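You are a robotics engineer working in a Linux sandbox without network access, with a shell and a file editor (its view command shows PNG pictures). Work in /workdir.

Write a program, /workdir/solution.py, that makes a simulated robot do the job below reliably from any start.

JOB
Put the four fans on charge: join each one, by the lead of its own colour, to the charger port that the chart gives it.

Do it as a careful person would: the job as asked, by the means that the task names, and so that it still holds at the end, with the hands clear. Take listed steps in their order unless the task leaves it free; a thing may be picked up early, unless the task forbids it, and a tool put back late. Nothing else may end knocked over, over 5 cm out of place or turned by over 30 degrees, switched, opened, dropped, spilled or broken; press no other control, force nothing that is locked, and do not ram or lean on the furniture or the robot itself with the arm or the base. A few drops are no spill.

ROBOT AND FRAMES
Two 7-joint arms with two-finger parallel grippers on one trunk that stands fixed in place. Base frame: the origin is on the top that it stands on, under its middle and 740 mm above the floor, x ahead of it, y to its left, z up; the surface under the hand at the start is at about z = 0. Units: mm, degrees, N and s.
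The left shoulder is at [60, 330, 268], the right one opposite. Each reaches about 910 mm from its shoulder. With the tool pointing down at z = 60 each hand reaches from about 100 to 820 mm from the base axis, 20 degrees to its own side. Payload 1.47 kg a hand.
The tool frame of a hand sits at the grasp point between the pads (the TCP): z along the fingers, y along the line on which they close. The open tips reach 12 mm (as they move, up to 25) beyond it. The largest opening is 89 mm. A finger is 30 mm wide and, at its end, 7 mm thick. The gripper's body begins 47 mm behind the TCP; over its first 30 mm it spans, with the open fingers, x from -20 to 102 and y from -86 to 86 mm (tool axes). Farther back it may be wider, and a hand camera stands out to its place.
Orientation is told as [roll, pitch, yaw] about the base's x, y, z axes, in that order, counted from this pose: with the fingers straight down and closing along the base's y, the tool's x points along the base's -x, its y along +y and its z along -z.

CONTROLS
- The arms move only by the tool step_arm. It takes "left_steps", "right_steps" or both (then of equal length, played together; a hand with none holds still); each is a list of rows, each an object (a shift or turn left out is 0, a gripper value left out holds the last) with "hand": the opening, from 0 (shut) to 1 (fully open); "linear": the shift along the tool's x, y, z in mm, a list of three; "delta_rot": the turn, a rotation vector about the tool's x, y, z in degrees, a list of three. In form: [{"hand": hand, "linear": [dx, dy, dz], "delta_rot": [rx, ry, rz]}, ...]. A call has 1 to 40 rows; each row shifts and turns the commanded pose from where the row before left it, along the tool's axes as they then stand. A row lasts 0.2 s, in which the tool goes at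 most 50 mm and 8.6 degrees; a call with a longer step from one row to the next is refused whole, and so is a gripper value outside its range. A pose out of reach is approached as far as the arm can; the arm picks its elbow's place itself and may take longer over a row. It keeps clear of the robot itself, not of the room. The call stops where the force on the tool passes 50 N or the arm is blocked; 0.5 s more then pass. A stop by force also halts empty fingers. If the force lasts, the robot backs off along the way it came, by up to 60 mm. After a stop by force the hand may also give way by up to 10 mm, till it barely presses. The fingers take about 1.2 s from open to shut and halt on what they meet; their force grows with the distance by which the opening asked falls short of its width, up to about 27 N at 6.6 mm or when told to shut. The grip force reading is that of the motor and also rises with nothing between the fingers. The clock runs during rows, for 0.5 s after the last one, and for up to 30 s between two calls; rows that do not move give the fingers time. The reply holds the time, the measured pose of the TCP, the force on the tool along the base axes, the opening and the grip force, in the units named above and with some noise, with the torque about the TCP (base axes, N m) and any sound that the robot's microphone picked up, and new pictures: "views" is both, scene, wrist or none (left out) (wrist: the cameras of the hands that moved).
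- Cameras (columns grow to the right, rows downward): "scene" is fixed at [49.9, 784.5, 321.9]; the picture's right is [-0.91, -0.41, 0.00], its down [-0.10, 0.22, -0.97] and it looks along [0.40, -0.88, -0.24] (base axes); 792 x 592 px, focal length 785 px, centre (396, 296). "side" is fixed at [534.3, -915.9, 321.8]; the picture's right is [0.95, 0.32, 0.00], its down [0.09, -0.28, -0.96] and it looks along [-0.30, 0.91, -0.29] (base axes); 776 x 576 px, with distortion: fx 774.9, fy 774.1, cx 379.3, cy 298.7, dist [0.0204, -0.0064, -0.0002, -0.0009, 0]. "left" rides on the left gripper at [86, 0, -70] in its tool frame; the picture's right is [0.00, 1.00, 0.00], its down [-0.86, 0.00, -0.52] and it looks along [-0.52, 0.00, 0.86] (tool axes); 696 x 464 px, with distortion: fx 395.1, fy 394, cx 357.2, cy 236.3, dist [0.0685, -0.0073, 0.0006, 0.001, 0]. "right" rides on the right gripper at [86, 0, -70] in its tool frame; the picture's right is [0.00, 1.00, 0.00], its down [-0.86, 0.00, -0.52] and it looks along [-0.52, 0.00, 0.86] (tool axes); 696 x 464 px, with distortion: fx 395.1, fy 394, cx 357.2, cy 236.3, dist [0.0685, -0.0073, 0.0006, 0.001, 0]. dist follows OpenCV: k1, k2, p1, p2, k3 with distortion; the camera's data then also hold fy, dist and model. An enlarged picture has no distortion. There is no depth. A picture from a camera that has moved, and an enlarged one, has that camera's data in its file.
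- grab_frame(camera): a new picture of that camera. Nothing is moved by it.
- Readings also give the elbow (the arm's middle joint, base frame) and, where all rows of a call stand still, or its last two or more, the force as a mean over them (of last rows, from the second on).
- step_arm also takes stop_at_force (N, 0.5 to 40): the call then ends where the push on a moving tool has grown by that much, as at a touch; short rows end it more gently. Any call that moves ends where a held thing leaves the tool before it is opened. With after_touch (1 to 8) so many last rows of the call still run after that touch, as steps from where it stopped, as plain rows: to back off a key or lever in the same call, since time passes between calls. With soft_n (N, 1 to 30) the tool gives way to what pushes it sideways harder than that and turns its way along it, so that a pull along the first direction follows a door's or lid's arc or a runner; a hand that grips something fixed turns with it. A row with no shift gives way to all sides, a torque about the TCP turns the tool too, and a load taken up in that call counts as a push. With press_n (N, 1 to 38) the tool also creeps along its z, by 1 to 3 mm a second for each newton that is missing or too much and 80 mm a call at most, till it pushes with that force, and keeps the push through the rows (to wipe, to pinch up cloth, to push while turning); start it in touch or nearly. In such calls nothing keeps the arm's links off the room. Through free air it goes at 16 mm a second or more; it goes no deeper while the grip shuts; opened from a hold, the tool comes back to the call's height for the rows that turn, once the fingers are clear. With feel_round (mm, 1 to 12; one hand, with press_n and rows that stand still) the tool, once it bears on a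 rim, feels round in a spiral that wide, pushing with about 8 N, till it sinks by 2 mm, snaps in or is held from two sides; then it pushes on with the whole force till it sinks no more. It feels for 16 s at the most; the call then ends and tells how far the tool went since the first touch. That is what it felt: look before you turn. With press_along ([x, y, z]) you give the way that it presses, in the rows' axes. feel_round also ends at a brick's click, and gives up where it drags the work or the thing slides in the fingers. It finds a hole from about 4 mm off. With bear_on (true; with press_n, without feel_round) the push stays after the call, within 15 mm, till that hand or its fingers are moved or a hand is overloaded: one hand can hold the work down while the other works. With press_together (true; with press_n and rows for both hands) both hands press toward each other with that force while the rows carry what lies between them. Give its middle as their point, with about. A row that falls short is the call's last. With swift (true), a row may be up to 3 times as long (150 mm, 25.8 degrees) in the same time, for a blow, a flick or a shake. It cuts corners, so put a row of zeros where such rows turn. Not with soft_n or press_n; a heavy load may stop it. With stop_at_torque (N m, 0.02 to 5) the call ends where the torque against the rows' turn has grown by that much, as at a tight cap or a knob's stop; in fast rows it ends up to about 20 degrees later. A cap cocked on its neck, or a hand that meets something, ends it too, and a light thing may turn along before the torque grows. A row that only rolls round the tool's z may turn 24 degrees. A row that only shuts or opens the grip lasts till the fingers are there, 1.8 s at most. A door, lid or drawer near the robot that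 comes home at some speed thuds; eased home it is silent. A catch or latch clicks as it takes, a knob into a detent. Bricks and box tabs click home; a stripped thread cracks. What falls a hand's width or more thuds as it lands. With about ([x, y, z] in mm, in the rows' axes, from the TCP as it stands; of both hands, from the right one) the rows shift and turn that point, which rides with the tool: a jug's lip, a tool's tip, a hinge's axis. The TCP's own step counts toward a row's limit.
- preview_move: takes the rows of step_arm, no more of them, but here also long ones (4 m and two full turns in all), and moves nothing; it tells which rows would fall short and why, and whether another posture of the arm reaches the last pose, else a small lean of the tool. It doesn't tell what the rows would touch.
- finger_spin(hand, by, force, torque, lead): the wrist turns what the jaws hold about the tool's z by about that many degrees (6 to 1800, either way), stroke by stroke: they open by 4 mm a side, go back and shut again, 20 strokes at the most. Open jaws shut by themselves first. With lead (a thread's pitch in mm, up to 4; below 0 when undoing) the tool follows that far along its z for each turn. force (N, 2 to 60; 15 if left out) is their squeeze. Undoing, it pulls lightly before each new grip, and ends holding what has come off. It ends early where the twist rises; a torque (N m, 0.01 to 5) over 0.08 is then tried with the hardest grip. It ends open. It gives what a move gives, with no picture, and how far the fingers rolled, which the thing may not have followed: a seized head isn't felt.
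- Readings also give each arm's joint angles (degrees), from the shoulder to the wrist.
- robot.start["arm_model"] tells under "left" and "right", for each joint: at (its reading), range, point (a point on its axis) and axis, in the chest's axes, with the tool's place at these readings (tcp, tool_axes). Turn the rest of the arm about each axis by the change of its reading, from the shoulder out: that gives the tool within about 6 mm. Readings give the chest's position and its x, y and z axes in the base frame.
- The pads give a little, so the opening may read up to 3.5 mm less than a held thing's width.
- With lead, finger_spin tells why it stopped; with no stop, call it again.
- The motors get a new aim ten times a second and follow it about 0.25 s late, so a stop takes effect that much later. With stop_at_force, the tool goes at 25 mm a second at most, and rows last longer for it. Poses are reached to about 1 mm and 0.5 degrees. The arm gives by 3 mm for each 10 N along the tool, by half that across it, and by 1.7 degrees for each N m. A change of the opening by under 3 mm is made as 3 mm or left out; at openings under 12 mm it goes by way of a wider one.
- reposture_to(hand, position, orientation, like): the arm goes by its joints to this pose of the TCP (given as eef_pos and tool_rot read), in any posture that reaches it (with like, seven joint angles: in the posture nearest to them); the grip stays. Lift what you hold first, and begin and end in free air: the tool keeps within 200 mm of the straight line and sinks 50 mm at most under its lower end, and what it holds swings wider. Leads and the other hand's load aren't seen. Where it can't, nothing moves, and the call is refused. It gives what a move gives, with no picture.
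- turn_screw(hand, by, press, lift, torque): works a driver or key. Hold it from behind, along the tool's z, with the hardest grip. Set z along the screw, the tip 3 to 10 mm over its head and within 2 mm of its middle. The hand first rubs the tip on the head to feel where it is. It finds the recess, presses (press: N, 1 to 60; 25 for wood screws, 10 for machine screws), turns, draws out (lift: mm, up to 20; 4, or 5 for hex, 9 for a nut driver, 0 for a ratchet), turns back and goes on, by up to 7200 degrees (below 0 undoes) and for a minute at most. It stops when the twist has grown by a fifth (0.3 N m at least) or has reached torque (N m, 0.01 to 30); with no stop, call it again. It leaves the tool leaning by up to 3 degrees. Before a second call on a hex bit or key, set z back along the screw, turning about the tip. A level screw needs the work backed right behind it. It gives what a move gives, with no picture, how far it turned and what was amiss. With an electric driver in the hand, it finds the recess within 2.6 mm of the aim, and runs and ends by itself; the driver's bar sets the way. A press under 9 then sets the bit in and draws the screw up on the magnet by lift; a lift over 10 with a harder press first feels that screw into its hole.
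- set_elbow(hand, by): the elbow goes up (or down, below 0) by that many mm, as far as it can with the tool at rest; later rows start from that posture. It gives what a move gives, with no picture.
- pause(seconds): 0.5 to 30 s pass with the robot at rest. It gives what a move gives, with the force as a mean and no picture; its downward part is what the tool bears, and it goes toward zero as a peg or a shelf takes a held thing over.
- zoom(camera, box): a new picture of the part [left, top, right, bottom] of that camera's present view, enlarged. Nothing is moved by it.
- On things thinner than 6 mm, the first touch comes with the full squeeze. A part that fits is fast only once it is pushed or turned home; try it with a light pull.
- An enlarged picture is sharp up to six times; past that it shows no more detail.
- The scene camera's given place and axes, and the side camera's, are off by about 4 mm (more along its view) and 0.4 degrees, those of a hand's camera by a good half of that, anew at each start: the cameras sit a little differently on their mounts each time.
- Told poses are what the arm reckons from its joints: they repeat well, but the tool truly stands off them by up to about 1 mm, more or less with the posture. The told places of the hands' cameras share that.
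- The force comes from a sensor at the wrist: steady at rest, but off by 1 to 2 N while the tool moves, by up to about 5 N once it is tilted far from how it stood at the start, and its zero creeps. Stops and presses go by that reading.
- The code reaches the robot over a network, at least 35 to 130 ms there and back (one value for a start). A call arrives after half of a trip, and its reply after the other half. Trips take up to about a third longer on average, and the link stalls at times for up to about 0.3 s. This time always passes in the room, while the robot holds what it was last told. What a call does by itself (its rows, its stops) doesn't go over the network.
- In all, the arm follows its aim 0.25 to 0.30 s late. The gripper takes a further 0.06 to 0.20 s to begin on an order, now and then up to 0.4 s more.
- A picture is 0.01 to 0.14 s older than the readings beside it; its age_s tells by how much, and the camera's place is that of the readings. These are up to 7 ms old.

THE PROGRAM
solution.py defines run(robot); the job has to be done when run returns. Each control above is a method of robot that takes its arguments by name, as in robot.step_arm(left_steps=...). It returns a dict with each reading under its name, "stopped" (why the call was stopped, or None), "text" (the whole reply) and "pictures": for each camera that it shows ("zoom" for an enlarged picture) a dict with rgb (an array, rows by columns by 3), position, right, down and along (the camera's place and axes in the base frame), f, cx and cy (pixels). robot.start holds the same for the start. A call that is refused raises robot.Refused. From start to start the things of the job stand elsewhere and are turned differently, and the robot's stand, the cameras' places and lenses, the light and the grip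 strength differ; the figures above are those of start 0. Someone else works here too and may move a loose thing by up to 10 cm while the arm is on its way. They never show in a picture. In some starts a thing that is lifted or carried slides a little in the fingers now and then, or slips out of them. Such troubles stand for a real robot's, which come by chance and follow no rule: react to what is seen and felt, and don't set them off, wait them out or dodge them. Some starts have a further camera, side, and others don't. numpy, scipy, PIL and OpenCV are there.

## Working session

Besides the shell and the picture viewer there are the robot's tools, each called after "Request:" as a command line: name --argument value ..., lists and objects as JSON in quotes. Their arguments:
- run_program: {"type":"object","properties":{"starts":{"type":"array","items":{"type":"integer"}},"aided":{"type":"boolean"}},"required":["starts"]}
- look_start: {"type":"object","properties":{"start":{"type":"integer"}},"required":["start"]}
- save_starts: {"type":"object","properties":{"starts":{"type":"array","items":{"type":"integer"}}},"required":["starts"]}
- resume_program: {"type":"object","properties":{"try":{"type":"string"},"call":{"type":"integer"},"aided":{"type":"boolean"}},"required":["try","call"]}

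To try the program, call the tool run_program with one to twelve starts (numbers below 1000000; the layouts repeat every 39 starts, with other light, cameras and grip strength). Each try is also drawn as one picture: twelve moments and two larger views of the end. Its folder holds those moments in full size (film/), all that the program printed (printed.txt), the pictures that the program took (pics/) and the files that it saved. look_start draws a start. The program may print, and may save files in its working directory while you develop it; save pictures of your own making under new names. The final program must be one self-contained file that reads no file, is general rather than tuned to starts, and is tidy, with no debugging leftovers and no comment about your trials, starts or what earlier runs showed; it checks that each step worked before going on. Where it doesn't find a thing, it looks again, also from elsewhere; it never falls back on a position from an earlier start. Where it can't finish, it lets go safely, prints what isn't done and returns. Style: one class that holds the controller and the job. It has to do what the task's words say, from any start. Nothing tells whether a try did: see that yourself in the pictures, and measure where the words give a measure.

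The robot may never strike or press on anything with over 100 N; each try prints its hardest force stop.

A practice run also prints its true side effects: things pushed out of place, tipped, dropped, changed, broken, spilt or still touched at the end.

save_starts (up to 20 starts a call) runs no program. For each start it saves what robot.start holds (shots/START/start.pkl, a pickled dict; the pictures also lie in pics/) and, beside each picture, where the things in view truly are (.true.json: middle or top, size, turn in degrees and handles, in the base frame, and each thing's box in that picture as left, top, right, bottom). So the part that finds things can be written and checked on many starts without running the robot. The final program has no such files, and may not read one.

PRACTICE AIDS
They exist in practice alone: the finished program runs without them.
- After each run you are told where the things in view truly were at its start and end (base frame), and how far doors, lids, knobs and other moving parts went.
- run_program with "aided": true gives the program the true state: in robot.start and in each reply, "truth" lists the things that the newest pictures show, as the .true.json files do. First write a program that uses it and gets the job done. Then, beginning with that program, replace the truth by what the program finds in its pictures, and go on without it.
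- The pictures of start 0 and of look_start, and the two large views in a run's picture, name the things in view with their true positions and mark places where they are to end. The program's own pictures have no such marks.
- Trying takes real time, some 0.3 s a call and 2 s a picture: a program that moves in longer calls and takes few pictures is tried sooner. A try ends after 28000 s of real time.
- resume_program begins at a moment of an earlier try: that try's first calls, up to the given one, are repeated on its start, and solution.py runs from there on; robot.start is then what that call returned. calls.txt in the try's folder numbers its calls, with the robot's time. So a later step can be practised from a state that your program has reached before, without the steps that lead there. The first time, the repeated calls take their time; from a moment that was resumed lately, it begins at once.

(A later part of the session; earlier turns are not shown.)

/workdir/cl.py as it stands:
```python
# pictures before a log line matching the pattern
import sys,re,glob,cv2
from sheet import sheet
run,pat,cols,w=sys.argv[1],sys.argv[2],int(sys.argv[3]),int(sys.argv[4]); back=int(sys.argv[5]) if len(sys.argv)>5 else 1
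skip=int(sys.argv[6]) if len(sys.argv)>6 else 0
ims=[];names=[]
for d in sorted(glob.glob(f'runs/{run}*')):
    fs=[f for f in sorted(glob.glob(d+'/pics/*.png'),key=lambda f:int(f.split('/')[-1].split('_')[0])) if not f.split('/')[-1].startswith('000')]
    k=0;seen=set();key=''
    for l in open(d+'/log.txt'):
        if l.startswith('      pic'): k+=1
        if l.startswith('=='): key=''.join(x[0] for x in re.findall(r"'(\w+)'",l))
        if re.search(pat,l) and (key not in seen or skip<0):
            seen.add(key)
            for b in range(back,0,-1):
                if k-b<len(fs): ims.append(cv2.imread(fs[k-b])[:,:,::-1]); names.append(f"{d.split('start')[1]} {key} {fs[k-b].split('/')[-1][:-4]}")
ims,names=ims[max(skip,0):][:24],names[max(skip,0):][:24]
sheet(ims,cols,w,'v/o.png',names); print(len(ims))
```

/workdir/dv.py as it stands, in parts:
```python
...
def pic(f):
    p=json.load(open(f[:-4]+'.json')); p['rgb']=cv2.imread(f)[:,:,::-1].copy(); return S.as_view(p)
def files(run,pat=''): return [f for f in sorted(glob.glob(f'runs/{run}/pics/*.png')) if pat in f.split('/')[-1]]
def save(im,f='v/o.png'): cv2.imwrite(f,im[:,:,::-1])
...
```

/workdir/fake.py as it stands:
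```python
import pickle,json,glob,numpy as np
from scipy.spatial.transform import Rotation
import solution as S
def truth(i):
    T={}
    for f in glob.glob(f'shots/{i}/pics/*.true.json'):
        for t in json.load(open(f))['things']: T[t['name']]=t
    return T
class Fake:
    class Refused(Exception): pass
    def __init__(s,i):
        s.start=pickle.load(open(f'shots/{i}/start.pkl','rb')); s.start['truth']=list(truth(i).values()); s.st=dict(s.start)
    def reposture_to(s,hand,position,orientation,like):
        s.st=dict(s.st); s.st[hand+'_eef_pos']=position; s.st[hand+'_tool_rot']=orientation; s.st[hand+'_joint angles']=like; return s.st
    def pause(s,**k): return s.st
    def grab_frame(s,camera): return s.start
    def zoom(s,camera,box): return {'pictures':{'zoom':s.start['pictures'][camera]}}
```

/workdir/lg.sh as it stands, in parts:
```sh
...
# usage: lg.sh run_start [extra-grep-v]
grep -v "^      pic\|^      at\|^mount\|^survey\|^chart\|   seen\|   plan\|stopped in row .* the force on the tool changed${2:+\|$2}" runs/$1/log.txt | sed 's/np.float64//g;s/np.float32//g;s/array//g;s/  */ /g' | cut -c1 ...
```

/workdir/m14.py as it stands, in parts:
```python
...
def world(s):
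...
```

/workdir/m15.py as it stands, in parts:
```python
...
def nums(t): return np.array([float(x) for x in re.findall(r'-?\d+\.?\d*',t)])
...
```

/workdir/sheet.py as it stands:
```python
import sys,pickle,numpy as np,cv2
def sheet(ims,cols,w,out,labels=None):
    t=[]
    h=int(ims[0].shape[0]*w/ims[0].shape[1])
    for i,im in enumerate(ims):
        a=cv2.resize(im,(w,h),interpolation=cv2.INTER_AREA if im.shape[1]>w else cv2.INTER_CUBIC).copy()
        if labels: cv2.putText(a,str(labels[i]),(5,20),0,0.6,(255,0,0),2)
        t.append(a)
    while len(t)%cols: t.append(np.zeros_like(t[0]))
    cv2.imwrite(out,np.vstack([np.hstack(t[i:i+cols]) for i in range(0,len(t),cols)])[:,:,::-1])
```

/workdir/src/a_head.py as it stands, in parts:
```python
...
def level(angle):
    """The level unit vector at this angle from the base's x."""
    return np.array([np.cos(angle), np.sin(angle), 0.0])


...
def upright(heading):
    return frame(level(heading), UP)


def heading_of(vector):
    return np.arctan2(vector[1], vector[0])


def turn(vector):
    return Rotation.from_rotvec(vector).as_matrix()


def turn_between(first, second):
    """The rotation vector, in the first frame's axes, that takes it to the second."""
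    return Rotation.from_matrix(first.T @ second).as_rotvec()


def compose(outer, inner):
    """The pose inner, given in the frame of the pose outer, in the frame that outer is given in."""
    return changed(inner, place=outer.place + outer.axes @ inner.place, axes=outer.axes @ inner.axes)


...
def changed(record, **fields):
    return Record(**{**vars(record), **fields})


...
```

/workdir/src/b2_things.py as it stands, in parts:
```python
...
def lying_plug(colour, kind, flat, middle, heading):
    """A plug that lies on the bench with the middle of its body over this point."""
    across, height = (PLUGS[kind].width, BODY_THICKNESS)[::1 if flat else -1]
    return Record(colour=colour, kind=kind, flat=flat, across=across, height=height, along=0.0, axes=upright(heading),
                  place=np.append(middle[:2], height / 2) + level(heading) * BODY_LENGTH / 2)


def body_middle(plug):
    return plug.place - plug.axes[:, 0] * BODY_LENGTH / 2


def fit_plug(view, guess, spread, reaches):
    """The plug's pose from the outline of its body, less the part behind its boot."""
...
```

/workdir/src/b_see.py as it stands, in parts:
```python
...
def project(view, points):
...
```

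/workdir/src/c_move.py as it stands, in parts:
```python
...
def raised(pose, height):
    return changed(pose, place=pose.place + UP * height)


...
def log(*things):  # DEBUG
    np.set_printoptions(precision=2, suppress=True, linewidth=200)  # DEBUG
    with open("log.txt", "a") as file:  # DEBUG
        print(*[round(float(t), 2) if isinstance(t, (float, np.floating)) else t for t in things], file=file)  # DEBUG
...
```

View /workdir/v/o.png

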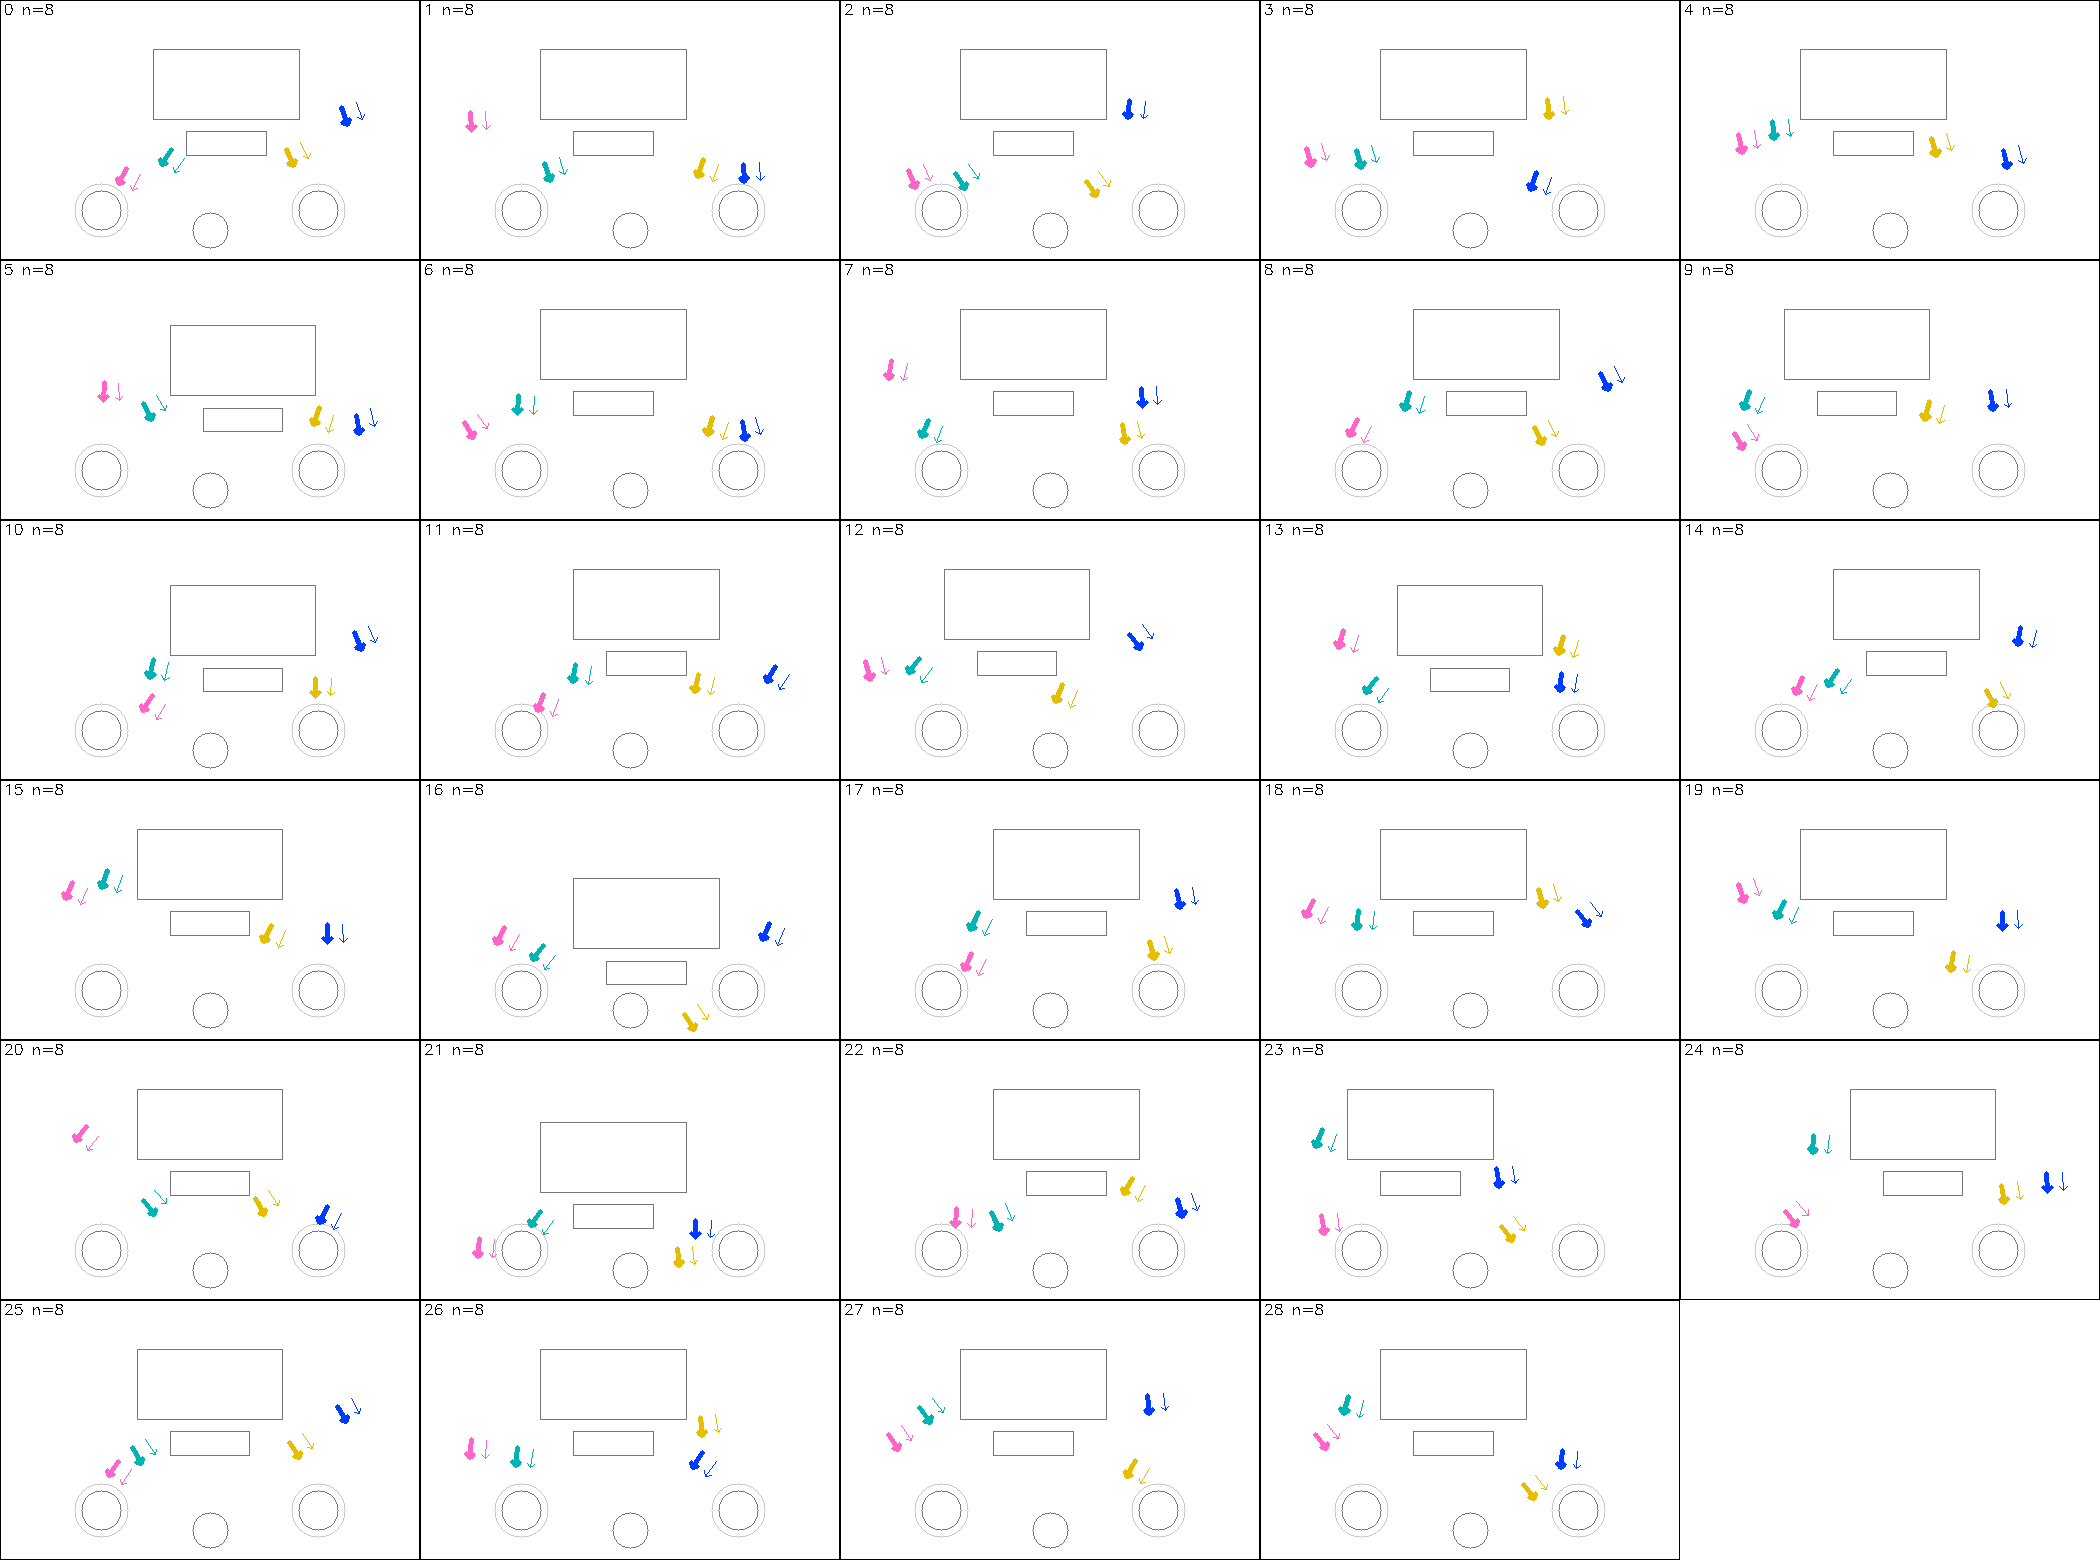

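```bash
cd /workdir && sed -E 's/np.float64//g;s/np.float32//g;s/array//g;s/  +/ /g' runs/014_start6/log.txt | awk '/^==/{on=index($0,"blue")>0} on{if(c++<24)print substr($0,1,220)}'; for s in 0 1 2 3 6 8 16 21; do echo $s refused $(grep -c refused runs/014_start$s/log.txt) astray $(grep -c astray runs/014_start$s/log.txt) at $(grep -c "  at " runs/014_start$s/log.txt); done; cat runs/014_*/log.txt | grep "^      #" | sed -E 's/^ *# [0-9]+ //; s/-?[0-9]+(\.[0-9]+)?/N/g' | cut -c1-150 | sort | uniq -c | sort -rn | head -20
```

```text
== ('blue', 'large') 152 237.1 30.6
 at 153 left 239.4 [302. 347. 353.] [ 35. -45. -28. 128. -10. 100. 10.] 3.0 [ 0. 0.2 -0.4]
 at 154 left 240.5 [300. 440. 330.] [ 26. -53. -30. 134. -23. 94. 5.] 3.0 [0. 0.3 0.4]
 at 155 right 244.5 [ 326. -330. 299.] [ 52. -36. -45. 126. -10. 99. -138.] 1.0 [-0.5 -0.1 0.1]
 pic 157 right
 seen blue small True [ 190.71 -362.14 4.48] -103.26 [0.58 1. 0.49]
 seen blue large True [ 166.51 -346.3 4.48] -122.11 [0.99 0.59 0.5 ]
 seen blue large False [ 213.13 -274.5 8.5 ] 66.74 [0.2 0.37 0.58]
 plan right 35.0 1.34 [139. 49. -92. 158. 19. 83. 130.] [ 81. 20. -42. 108. 34. 89. 28.]
 at 159 right 254.7 [ 278. -326. 291.] [ 73. -19. -64. 119. -6. 119. -49.] 3.0 [-1.6 0.6 0.3]
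 at 160 right 257.6 [ 224. -321. 214.] [113. 26. -90. 136. -5. 109. 54.] 0.0 [-1.9 1. -0.4]
 at 161 right 259.9 [ 184. -318. 98.] [139. 49. -92. 158. 19. 83. 130.] 2.0 [-1.1 0.4 -0.6]
 pic 163 right
 close large True [ 169.05 -345.54 4.5 ] -121.81 [(1.0), (1.0)]
 # 166 step_arm [] stopped in row 4 (right hand): the force on the tool changed by as much as was asked; the commanded pose now lies on the row's line, as far along as t
 touch [0.75 0. 8.17] [-0.6 0.6 0.9]
 shut [-0.35 -0.5 9.47] [-1.1 0.3 -0.7] 24.8
 pic 168 right
 awkward the fingers did not close on it
 plan right 35.0 0.97 [ 119. -57. -86. 154. -44. 111. -150.] False
 at 172 right 273.3 [ 185. -319. 159.] [136. 31. -94. 150. -1. 96. 65.] 2.0 [-1.3 0.7 -0.7]
 at 173 right 275.9 [ 183. -321. 162.] [129. -5. -89. 148. -18. 104. -25.] 1.0 [-1.9 0.6 0. ]
 at 174 right 279.2 [ 181. -323. 98.] [ 119. -57. -86. 154. -44. 111. -150.] 2.0 [-0.9 0.4 -0.3]
 pic 176 right
0 refused 4 astray 0 at 711
1 refused 14 astray 12 at 401
2 refused 2 astray 0 at 523
3 refused 0 astray 0 at 119
6 refused 2 astray 0 at 283
8 refused 6 astray 5 at 484
16 refused 2 astray 0 at 744
21 refused 4 astray 0 at 232
    215 step_arm [] stopped in row N (left hand): the force on the tool changed by as much as was asked; the commanded pose now lies on the row's line, as far
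    173 step_arm [] stopped in row N (right hand): the force on the tool changed by as much as was asked; the commanded pose now lies on the row's line, as fa
     24 step_arm ['heard: snap'] stopped in row N (left hand): the force on the tool changed by as much as was asked; the commanded pose now lies on the row's
     23 step_arm ['heard: snap'] stopped in row N (right hand): the force on the tool changed by as much as was asked; the commanded pose now lies on the row'
     14 step_arm [] stopped in row N (left hand): it sank and bears again, or is held from two sides; the commanded pose is now the measured one
      9 step_arm [] stopped in row N (right hand): it sank and bears again, or is held from two sides; the commanded pose is now the measured one
      2 step_arm ['heard: snap'] stopped in row N (left hand): it sank and bears again, or is held from two sides; the commanded pose is now the measured one
      2 step_arm ['heard: pop'] None
      2 reposture_to ['heard: thud'] None
      2 reposture_to ['heard: pop'] None
      1 step_arm [] stopped in row N (left hand): the held thing left the tool; the commanded pose is now the measured one
      1 step_arm ['heard: thud'] stopped in row N (left hand): the held thing left the tool; the commanded pose is now the measured one
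      1 step_arm ['heard: snap'] stopped in row N (right hand): it sank and bears again, or is held from two sides; the commanded pose is now the measured one
      1 reposture_to ['heard: thud'] stopped (left hand): the held thing left the tool; the commanded pose is now the measured one
```

```bash
cd /workdir && python cl.py 014_start6 'shut .*24.8' 3 600 2 -1 >/dev/null; python - <<'E'
import cv2
im=cv2.imread('/workdir/v/o.png'); print(im.shape); cv2.imwrite('/workdir/v/o.png',im[:400])
E
grep -n "" runs/014_start6/calls.txt | sed -n '158,168p' | cut -c1-260
```

```text
(2400, 1800, 3)
158:158 252.0 s step_arm
159:159 254.7 s reposture_to
160:160 257.6 s reposture_to
161:161 259.9 s reposture_to
162:162 261.0 s pause
163:163 261.1 s zoom
164:164 263.0 s step_arm
165:165 264.0 s step_arm
166:166 265.7 s step_arm
167:167 266.6 s step_arm
168:168 266.7 s grab_frame
```

View /workdir/v/o.png

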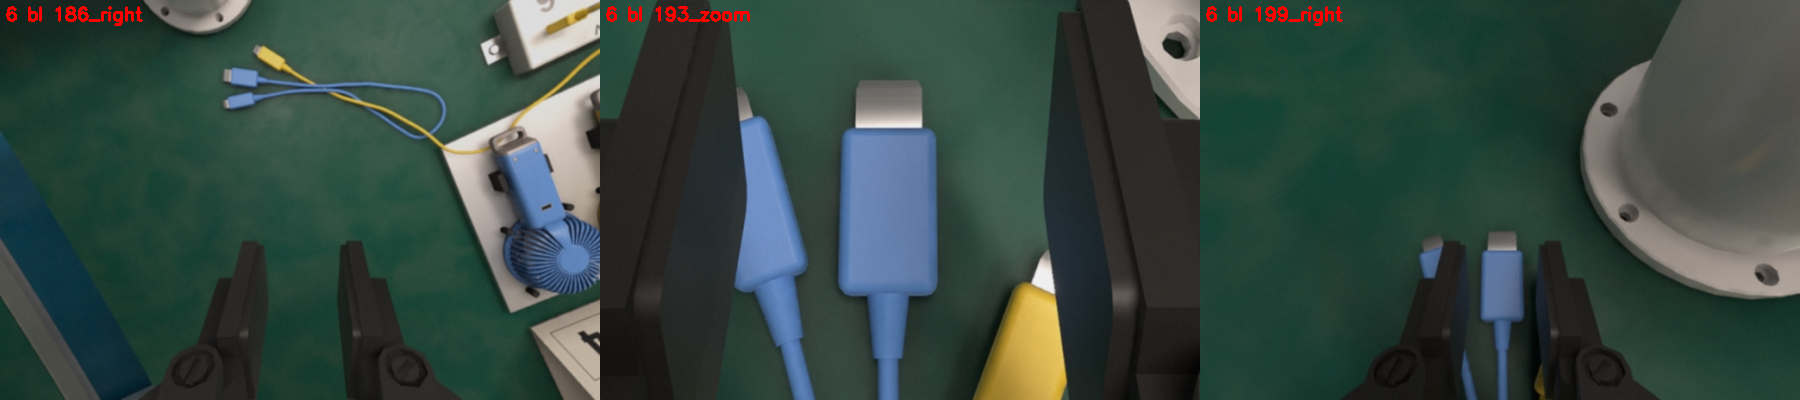

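```bash
cd /workdir && python - <<'E'
import cv2,glob
from sheet import sheet
fs=sorted(glob.glob('runs/014_start3/film/*.png'))
print(fs, cv2.imread(fs[0]).shape)
fs=[fs[i] for i in (0,5,7,11)]
sheet([cv2.imread(f)[:,:,::-1] for f in fs],2,800,'v/o.png',[f[-12:] for f in fs])
E
```

```text
['runs/014_start3/film/00_0s.png', 'runs/014_start3/film/01_24s.png', 'runs/014_start3/film/02_62s.png', 'runs/014_start3/film/03_88s.png', 'runs/014_start3/film/04_129s.png', 'runs/014_start3/film/05_167s.png', 'runs/014_start3/film/06_237s.png', 'runs/014_start3/film/07_300s.png', 'runs/014_start3/film/08_378s.png', 'runs/014_start3/film/09_472s.png', 'runs/014_start3/film/10_655s.png', 'runs/014_start3/film/11_748s.png'] (400, 640, 3)
```

View /workdir/v/o.png

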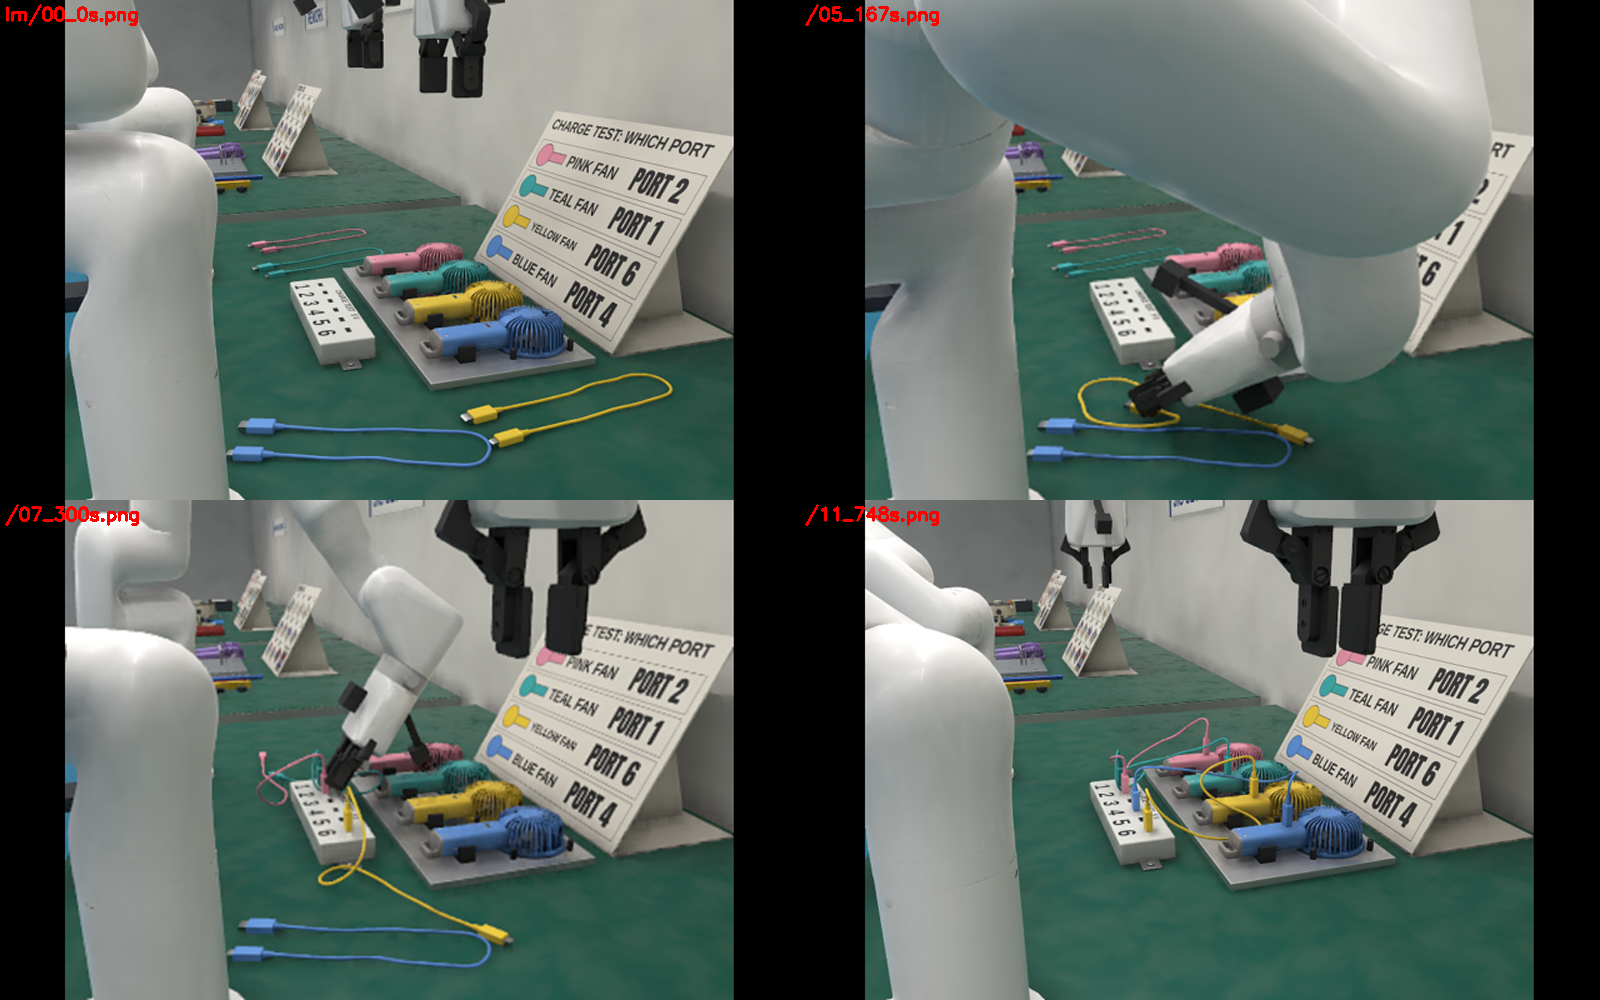

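```bash
cd /workdir && cat > p2.py <<'E'
import re,sys,glob
from m15 import nums
for d in sorted(glob.glob(f'runs/{sys.argv[1]}*')):
    out=[];n=0
    for l in open(d+'/log.txt'):
        if l.startswith('=='): key=''.join(x[0] for x in re.findall(r"'(\w+)'",l)); n=0
        if l.startswith('   tight'):
            n+=1
            if n==2:
                v=nums(l)
                if len(v)>=8: out.append(f'{key}:{v[0]:.1f},{v[6]:.1f},{v[7]:.0f}°')
                else: out.append(f'{key}:{v[0]:.1f},?')
        if 'LOST' in l: out.append('LOST'+str([round(x) for x in nums(l)[:3]]))
    print(d[-7:],' '.join(out))
E
python p2.py 014
```

```text
_start0 yl:-0.7,-0.5,1° tl:0.7,0.2,0° tl:0.3,-0.2,1° pl:0.0,-0.2,0° pl:-4.5,2.6,16° tl:-0.2,-0.2,1° pl:-2.5,3.4,19° pl:-0.2,3.4,18° bl:-0.3,-0.0,0° bs:0.4,-0.2,1° ps:-0.1,0.2,1° ys:-0.7,-0.9,1° tl:-0.2,-0.3,2° pl:0.5,1.0,2° pl:0.4,0.4,1° ts:-0.3,-0.1,1° ts:0.4,-0.4,2°
_start1 yl:-0.7,0.1,0° tl:0.9,-0.5,0° tl:0.9,-0.8,0° pl:0.6,-0.4,1° pl:1.9,2.5,7° bl:-0.4,0.3,0° bs:-0.4,-0.4,1° LOST[300, 367, 97] LOST[304, 374, 137] ps:-0.0,0.3,3° ys:-0.8,-1.1,2° ys:-0.1,-0.4,1° ts:0.1,-0.8,3° tl:-1.2,0.0,2° pl:-0.9,0.8,6° ys:-0.4,0.3,1°
start16 tl:0.5,0.3,1° tl:0.4,0.3,1° tl:0.2,-0.6,0° pl:0.4,-0.7,0° bl:-0.8,-0.1,2° ps:0.7,-0.6,1° ys:-1.3,4.5,19° ys:1.4,3.0,15° ts:0.5,-0.1,1° yl:-0.6,-0.6,1°
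_start2 yl:-0.3,-0.7,1° tl:0.3,2.9,1° tl:0.7,0.2,1° pl:0.8,-0.5,1° bl:-0.0,-0.4,1° bs:0.6,0.4,2° ps:0.8,-0.5,1° ys:-0.3,-0.7,1° ts:-0.3,-0.2,1° pl:-1.1,0.7,2° yl:0.1,-0.4,0° bl:-0.6,1.9,8° LOST[292, -182, 98]
start21 yl:-0.2,-0.6,1° tl:-1.5,-2.9,12° tl:0.6,-0.5,0° pl:-0.5,0.1,1° bl:0.3,-0.2,0° bs:-0.7,-0.3,1° ys:-0.3,0.0,1° ys:-0.6,0.1,1° ts:-1.2,0.4,1° bl:-0.6,-0.5,1°
_start3 yl:0.4,0.4,1° yl:0.4,-0.2,1° tl:-0.8,-0.4,1° pl:-0.6,-0.7,1° bl:0.3,-0.1,0° bs:0.1,-0.4,0° ps:-0.4,-1.0,0° ys:-0.0,0.7,1° ys:0.2,-0.9,1° ts:-0.5,-0.3,1°
_start6 yl:-0.9,-0.9,1° tl:-0.7,-0.1,0° pl:-0.6,-0.3,0° bs:0.4,-0.3,1° ps:-0.5,4.1,18° ys:0.9,0.1,1° ts:0.8,-0.7,1° ts:0.3,0.3,2° ts:-0.6,1.9,12° bl:-0.1,0.1,3° ps:0.0,0.6,0° ts:0.2,1.2,6°
_start8 yl:0.3,-0.7,0° tl:-1.2,0.1,3° pl:-1.7,-0.6,1° bl:-0.4,0.0,1° ps:0.5,-0.2,1° ys:-0.2,-0.7,1° ys:0.2,-0.4,3° ts:-1.5,-0.0,0° pl:0.9,-3.0,6° pl:-0.3,0.2,1°
```

```bash
cd /workdir && cat > p3.py <<'E'
import re,sys,glob
from m14 import *
from m15 import nums
S.log=lambda *a:None
for d in sorted(glob.glob(f'runs/{sys.argv[1]}*')):
    s=int(d.split('start')[1])
    j,P,x0,yc=world(s%39)
    out=[];done=set()
    for l in open(d+'/log.txt'):
        if l.startswith('mount'): print('   ',re.sub(r' +',' ',l.strip())[:70])
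        if l.startswith('=='): key=tuple(re.findall(r"'(\w+)'",l)); ys=0;n=0
        if l.startswith('   plan'): hand=l.split()[1]
        if l.startswith('   tight'): v=nums(l); ys+=v[1]*(v[3]>.6)
        if l.startswith('   socket'): so=np.array(nums(l))-j.sockets[key].place
        if l.startswith('   pushed') and key not in done:
            done.add(key); out.append(f"{key[0][0]}{key[1][0]} {hand[0]} ({so[0]:.1f},{so[1]:.1f},{so[2]:.1f}) y{ys:.1f} {'OK' if l.strip().endswith('True') else 'x'}")
    print(s,' | '.join(out))
E
python p3.py 014
```

```text
    mount left [ 0.51 -1.29 -0.03] [-0.01 0.12 0.02] [1.01 1. 1.03]
    mount right [ 1.37 0.45 -6.47] [ 0.07 -0.02 -0.25] [1. 1. 0.99]
0 yl r (0.1,0.9,0.8) y0.4 OK | tl l (1.5,-1.0,-0.1) y-1.1 x | pl l (1.3,-1.2,-0.1) y-1.1 x | bl r (0.1,0.9,0.8) y-0.0 OK | bs r (-0.2,0.7,0.4) y0.7 OK | ps l (-1.8,-0.1,0.3) y0.1 x | ys r (0.1,1.2,0.8) y1.0 x | ts l (1.0,-1.2,-0.3) y-0.8 x
    mount left [-1.69 -0.79 -1.04] [ 0.14 -0.03 -0.07] [1. 1. 1.02]
    mount right [ 0.76 -0.14 -3.15] [-0.05 -0.12 -0.3 ] [0.95 1. 1.06]
1 yl r (0.2,-0.4,0.4) y0.0 x | tl l (1.7,0.1,-0.4) y0.2 x | pl l (2.0,0.0,-0.2) y0.7 x | bl r (-0.3,-0.2,0.3) y-0.7 OK | bs r (-0.1,-0.2,0.6) y-1.0 OK | ps r (-0.7,-0.3,0.7) y-0.1 x | ys r (0.2,-0.2,0.9) y-0.9 x | ts l (0.6,-1.0,-0.3) y0.2 OK
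    mount left [ 0.74 -0.73 3.03] [ 0.04 0.03 -0.08] [1. 1. 1.02]
    mount right [ 3.14 -0.82 1.31] [-0.05 0.07 -0.01] [0.97 1. 1.04]
16 tl l (1.8,-0.2,-0.2) y-0.1 x | pl l (2.2,-0.5,0.1) y-0.2 x | bl r (0.6,1.4,0.3) y1.0 OK | ps l (1.6,-0.0,-0.4) y-0.1 x | ys r (-0.1,1.3,-0.1) y1.0 x | ts l (1.1,-0.3,-0.9) y-0.7 OK | yl r (0.3,1.0,0.3) y1.1 OK
    mount left [-1. -2.8 -0.43] [-0.04 0.08 0.38] [1.03 1. 1. ]
    mount right [-0.24 1.07 0.76] [-0.06 -0.05 -0.09] [1.02 1. 1.02]
2 yl r (-1.9,-0.7,0.9) y0.3 OK | tl l (1.9,-1.8,-0.4) y-1.6 x | pl l (1.6,-2.0,-0.5) y-0.9 x | bl r (0.2,1.1,0.6) y0.6 x | bs r (0.1,-0.4,0.6) y0.1 x | ps l (2.1,-1.8,-0.2) y-0.8 OK | ys r (0.4,1.1,0.8) y0.6 x | ts l (1.3,0.3,-0.6) y0.7 OK
    mount left [-2.13 -0.99 2.21] [ 0. -0. 0.04] [1.01 1. 1. ]
    mount right [0.25 0.63 2.09] [-0.04 -0.06 -0.01] [1.03 1. 1.02]
21 yl r (0.7,-1.1,-0.1) y-1.1 OK | tl l (0.2,1.1,0.4) y0.0 x | pl l (0.1,1.0,0.1) y1.3 OK | bl r (1.3,-1.1,0.4) y-0.9 x | bs r (0.6,0.1,-0.0) y-0.7 OK | ys r (-1.7,-0.2,0.6) y0.0 x | ts l (-0.3,0.8,-0.0) y1.6 OK
    mount left [2.79 0.11 3.52] [0.02 0.27 0.46] [0.99 1. 1.03]
    mount right [-0.25 -0.23 1.72] [ 0.11 -0.1 -0.12] [1.01 1. 1.03]
3 yl r (1.4,-0.5,-0.2) y-0.7 x | tl l (-0.3,0.2,0.3) y0.2 OK | pl l (-0.5,0.1,-0.3) y0.2 OK | bl r (-0.4,0.1,-0.2) y-0.3 OK | bs r (-0.3,0.5,-0.4) y-0.1 OK | ps l (-0.6,0.3,0.2) y0.0 OK | ys r (0.8,-0.4,-0.7) y-0.6 x | ts l (-0.6,0.4,-0.2) y0.0 OK
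    mount left [ 1.24 -2.19 -0.49] [ 0.16 0.06 -0.14] [0.97 1. 1.04]
    mount right [ 1.46 -0.89 0.47] [ 0.05 -0.05 -0.12] [0.94 1. 1.07]
6 yl r (0.1,1.8,0.2) y1.4 OK | tl l (0.9,-2.1,0.5) y-1.8 OK | pl l (0.6,-2.0,0.0) y-1.7 x | bs r (-1.2,-0.5,0.4) y0.5 OK | ps r (-0.6,-0.4,0.3) y0.1 x | ys r (-0.6,-0.6,-0.1) y0.6 OK | ts l (-0.3,0.4,-0.3) y-1.6 x | bl r (0.3,1.6,0.4) y1.6 OK
    mount left [-1.68 -2.93 -2.65] [0.17 0.06 0.14] [0.95 1. 1.1 ]
    mount right [-0.53 1.02 -0.06] [ 0.02 -0.04 -0.03] [0.98 1. 1.08]
8 yl r (-0.4,-0.5,-0.5) y-0.5 OK | tl l (-1.1,0.3,0.9) y1.1 OK | pl l (-1.4,0.3,0.5) y1.2 OK | bl r (0.1,-0.6,-0.2) y-1.1 OK | ps r (0.3,-0.3,-0.6) y-0.7 OK | ys r (1.0,-0.6,-0.6) y0.2 x | ts l (-1.6,0.4,0.4) y0.6 x
```

```bash
cd /workdir
cat > lv.py <<'E'
from dv import *
import re
from m15 import nums
S.log=lambda *a:None
def entries(d):
    """pictures of a run with the log lines that follow each"""
    fs=[f for f in sorted(glob.glob(d+'/pics/*.png'),key=lambda f:int(f.split('/')[-1].split('_')[0])) if not f.split('/')[-1].startswith('000')]
    M={h:(S.Record(place=np.zeros(3),axes=np.eye(3)),np.ones(3,np.float32)) for h in S.HANDS}; out=[]; key=None
    for l in open(d+'/log.txt'):
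        if l.startswith('mount'):
            v=nums(l); M[l.split()[1]]=(S.Record(place=np.array(v[:3]),axes=S.turn(np.radians(v[3:6]))),np.float32(v[6:9]))
        if l.startswith('=='): key=tuple(re.findall(r"'(\w+)'",l))
        if l.startswith('      pic') and len(out)<len(fs):
            h=l.split()[2]; out.append(S.Record(file=fs[len(out)],hand=h,key=key,lines=[],cal=M[h]))
        elif out: out[-1].lines.append(l.rstrip())
    return out
def view(e):
    v=pic(e.file); t=S.compose(v,e.cal[0]); return S.changed(v,rgb=v.rgb*e.cal[1],place=t.place,axes=t.axes)
def draw(v,fit,im=None,c=(255,0,0)):
    im=np.ascontiguousarray(np.clip(v.rgb*255,0,255).astype(np.uint8)) if im is None else im
    C=np.array([[-28*i,(j-.5)*fit.across,(k-.5)*fit.height] for i,j,k in np.ndindex(2,2,2)])
    p=S.project(v,fit.place+C@fit.axes.T).astype(int)
    for a in range(8):
        for b in (1,2,4):
            if not a&b: cv2.line(im,tuple(p[a].tolist()),tuple(p[a|b].tolist()),c,1)
    return im
E
cat > p4.py <<'E'
from lv import *
def fit_askew(view, guess):
    fits=[S.fit_plug(view, S.changed(S.raised(guess,2), axes=guess.axes@S.turn([roll,0,0])), [3,3,2,0.3,0.1,0.1],[3.5,1.8,1.0]) for roll in (-0.6,0,0.6)]
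    return max(fits,key=lambda f:f.support)
ims=[];names=[]
for d in sorted(glob.glob('runs/014*')):
    done=[]
    for e in entries(d):
        l=next((l for l in e.lines if l.startswith('   close')),None)
        if not l: continue
        n=nums(l.replace('float64',''))
        if max(n[4:])>=0.7 or any(np.linalg.norm(np.array(n[:3])-p)<10 for p in done): continue
        done.append(np.array(n[:3]))
        v=view(e); h=np.radians(n[3]); g=S.lying_plug(*e.key,'True' in l,np.array(n[:3])-S.level(h)*14,h)
        f=fit_askew(v,S.lying_plug(*e.key,True,np.array(n[:3])-S.level(h)*14,h))
        r=np.degrees(S.turn_between(S.upright(S.heading_of(f.axes[:,0])),f.axes))
        ims.append(draw(v,f)); names.append(f"{d[-2:]} {e.key[0][0]}{e.key[1][0]} {max(n[4:]):.2f}>{f.support:.2f} r{r[0]:.0f} p{r[1]:.0f} z{S.body_middle(f)[2]:.1f}")
sheet(ims[:20],4,440,'v/o.png',names); print(len(ims))
E
python p4.py
```

```text
18
```

View /workdir/v/o.png

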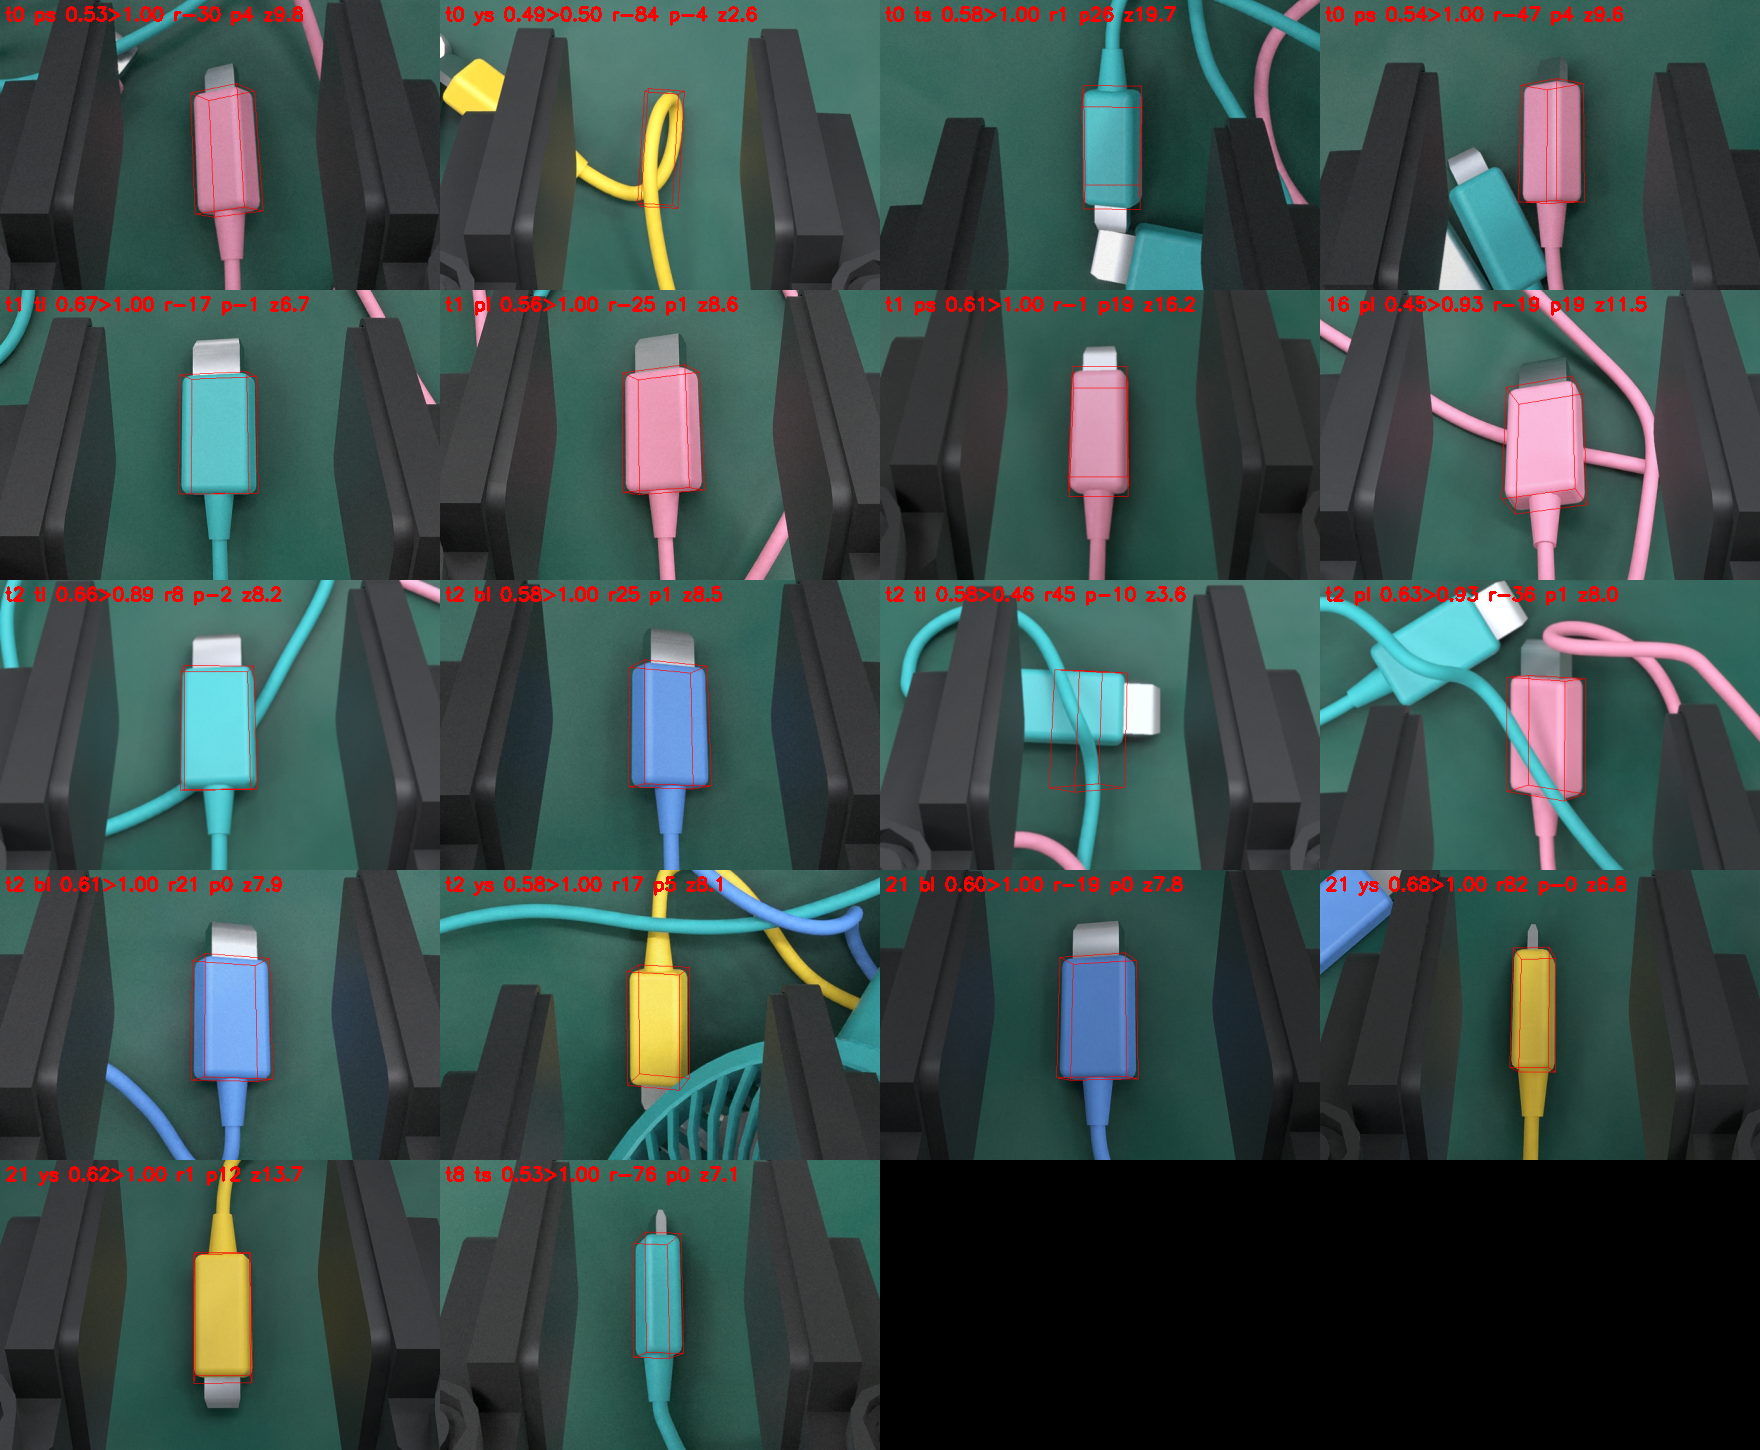

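```bash
cd /workdir && cat > p5.py <<'E'
from lv import *
for d in sorted(glob.glob('runs/014*')):
    o=[]
    for e in entries(d):
        l=next((l for l in e.lines if l.startswith('   close')),None)
        if not l: continue
        n=nums(l.replace('float64',''))
        if max(n[4:])<0.7 or len(o)>=11: continue
        v=view(e); h=np.radians(n[3]); g=S.lying_plug(*e.key,'True' in l,np.array(n[:3])-S.level(h)*14,h)
        f=S.fit_plug(v,g,[3,3,2,0.3,0.1,0.1],[3.5,1.8,1.0])
        r=np.degrees(S.turn_between(S.upright(S.heading_of(f.axes[:,0])),f.axes))
        o.append(f"{max(n[4:]):.1f}:{r[0]:.0f},{r[1]:.0f},{S.body_middle(f)[2]-g.height/2:.1f}")
    print(d[-2:],' '.join(o))
E
python p5.py
```

```text
t0 1.0:0,0,0.1 1.0:1,0,0.0 0.9:0,0,-0.1 1.0:0,-0,1.2 1.0:-1,1,0.6 1.0:2,-2,0.7 1.0:1,1,0.9 0.9:0,-1,4.8 1.0:-0,-0,0.5 1.0:0,0,0.6 1.0:-2,-0,1.3
t1 1.0:0,-1,0.8 1.0:-0,0,-0.2 1.0:-1,1,-0.3 0.7:5,2,2.6 1.0:0,0,0.3 1.0:-0,8,2.8 1.0:-0,-1,1.0 1.0:0,-0,0.6 1.0:-0,1,0.6 1.0:-0,1,0.6 1.0:-0,5,2.6
16 1.0:1,0,-0.2 0.8:-2,-5,4.2 1.0:-0,-0,-0.2 1.0:0,-0,1.2 1.0:0,0,0.3 1.0:0,2,1.0 1.0:0,2,1.2 1.0:1,1,0.3 1.0:1,2,0.8 1.0:0,1,1.1 1.0:-4,3,0.4
t2 1.0:-0,0,0.3 0.9:-2,5,3.5 0.9:-2,3,2.8 1.0:-2,1,1.4 0.9:3,1,1.7 1.0:-0,-1,0.5 1.0:-0,1,1.1 1.0:0,1,1.9 1.0:-0,0,0.3 0.9:-1,3,2.1 0.9:-0,10,5.7
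21 1.0:0,0,0.3 1.0:-0,0,0.0 1.0:-1,-0,0.0 1.0:0,4,1.6 1.0:-0,0,1.0 1.0:0,0,0.5 1.0:-1,2,1.1 1.0:0,1,0.3 1.0:2,0,0.4 1.0:1,0,-0.7 1.0:0,0,0.7
t3 1.0:-0,-1,-0.0 1.0:0,1,-0.1 1.0:-1,-0,-0.7 1.0:0,0,1.0 1.0:0,0,0.3 1.0:-0,0,0.2 1.0:0,0,0.9 1.0:-0,0,0.3 1.0:-0,0,-0.3 1.0:-0,-0,-0.3 1.0:-0,0,-0.6
t6 1.0:1,-2,0.1 1.0:-0,-1,-0.1 1.0:-0,-1,0.5 1.0:0,-1,0.6 1.0:0,-1,0.5 1.0:0,-1,0.5 1.0:-0,-1,0.5 1.0:0,-0,0.5 1.0:0,-1,0.6 1.0:-0,-1,0.4 1.0:0,-1,0.4
t8 1.0:-1,-1,0.1 1.0:-0,1,-0.5 1.0:0,1,0.4 1.0:-0,0,0.5 1.0:-0,0,1.3 1.0:-0,1,1.5 1.0:-0,-0,-0.1 1.0:-0,1,0.1 1.0:0,-0,-0.7 1.0:-1,2,1.6 1.0:0,-0,0.4
```

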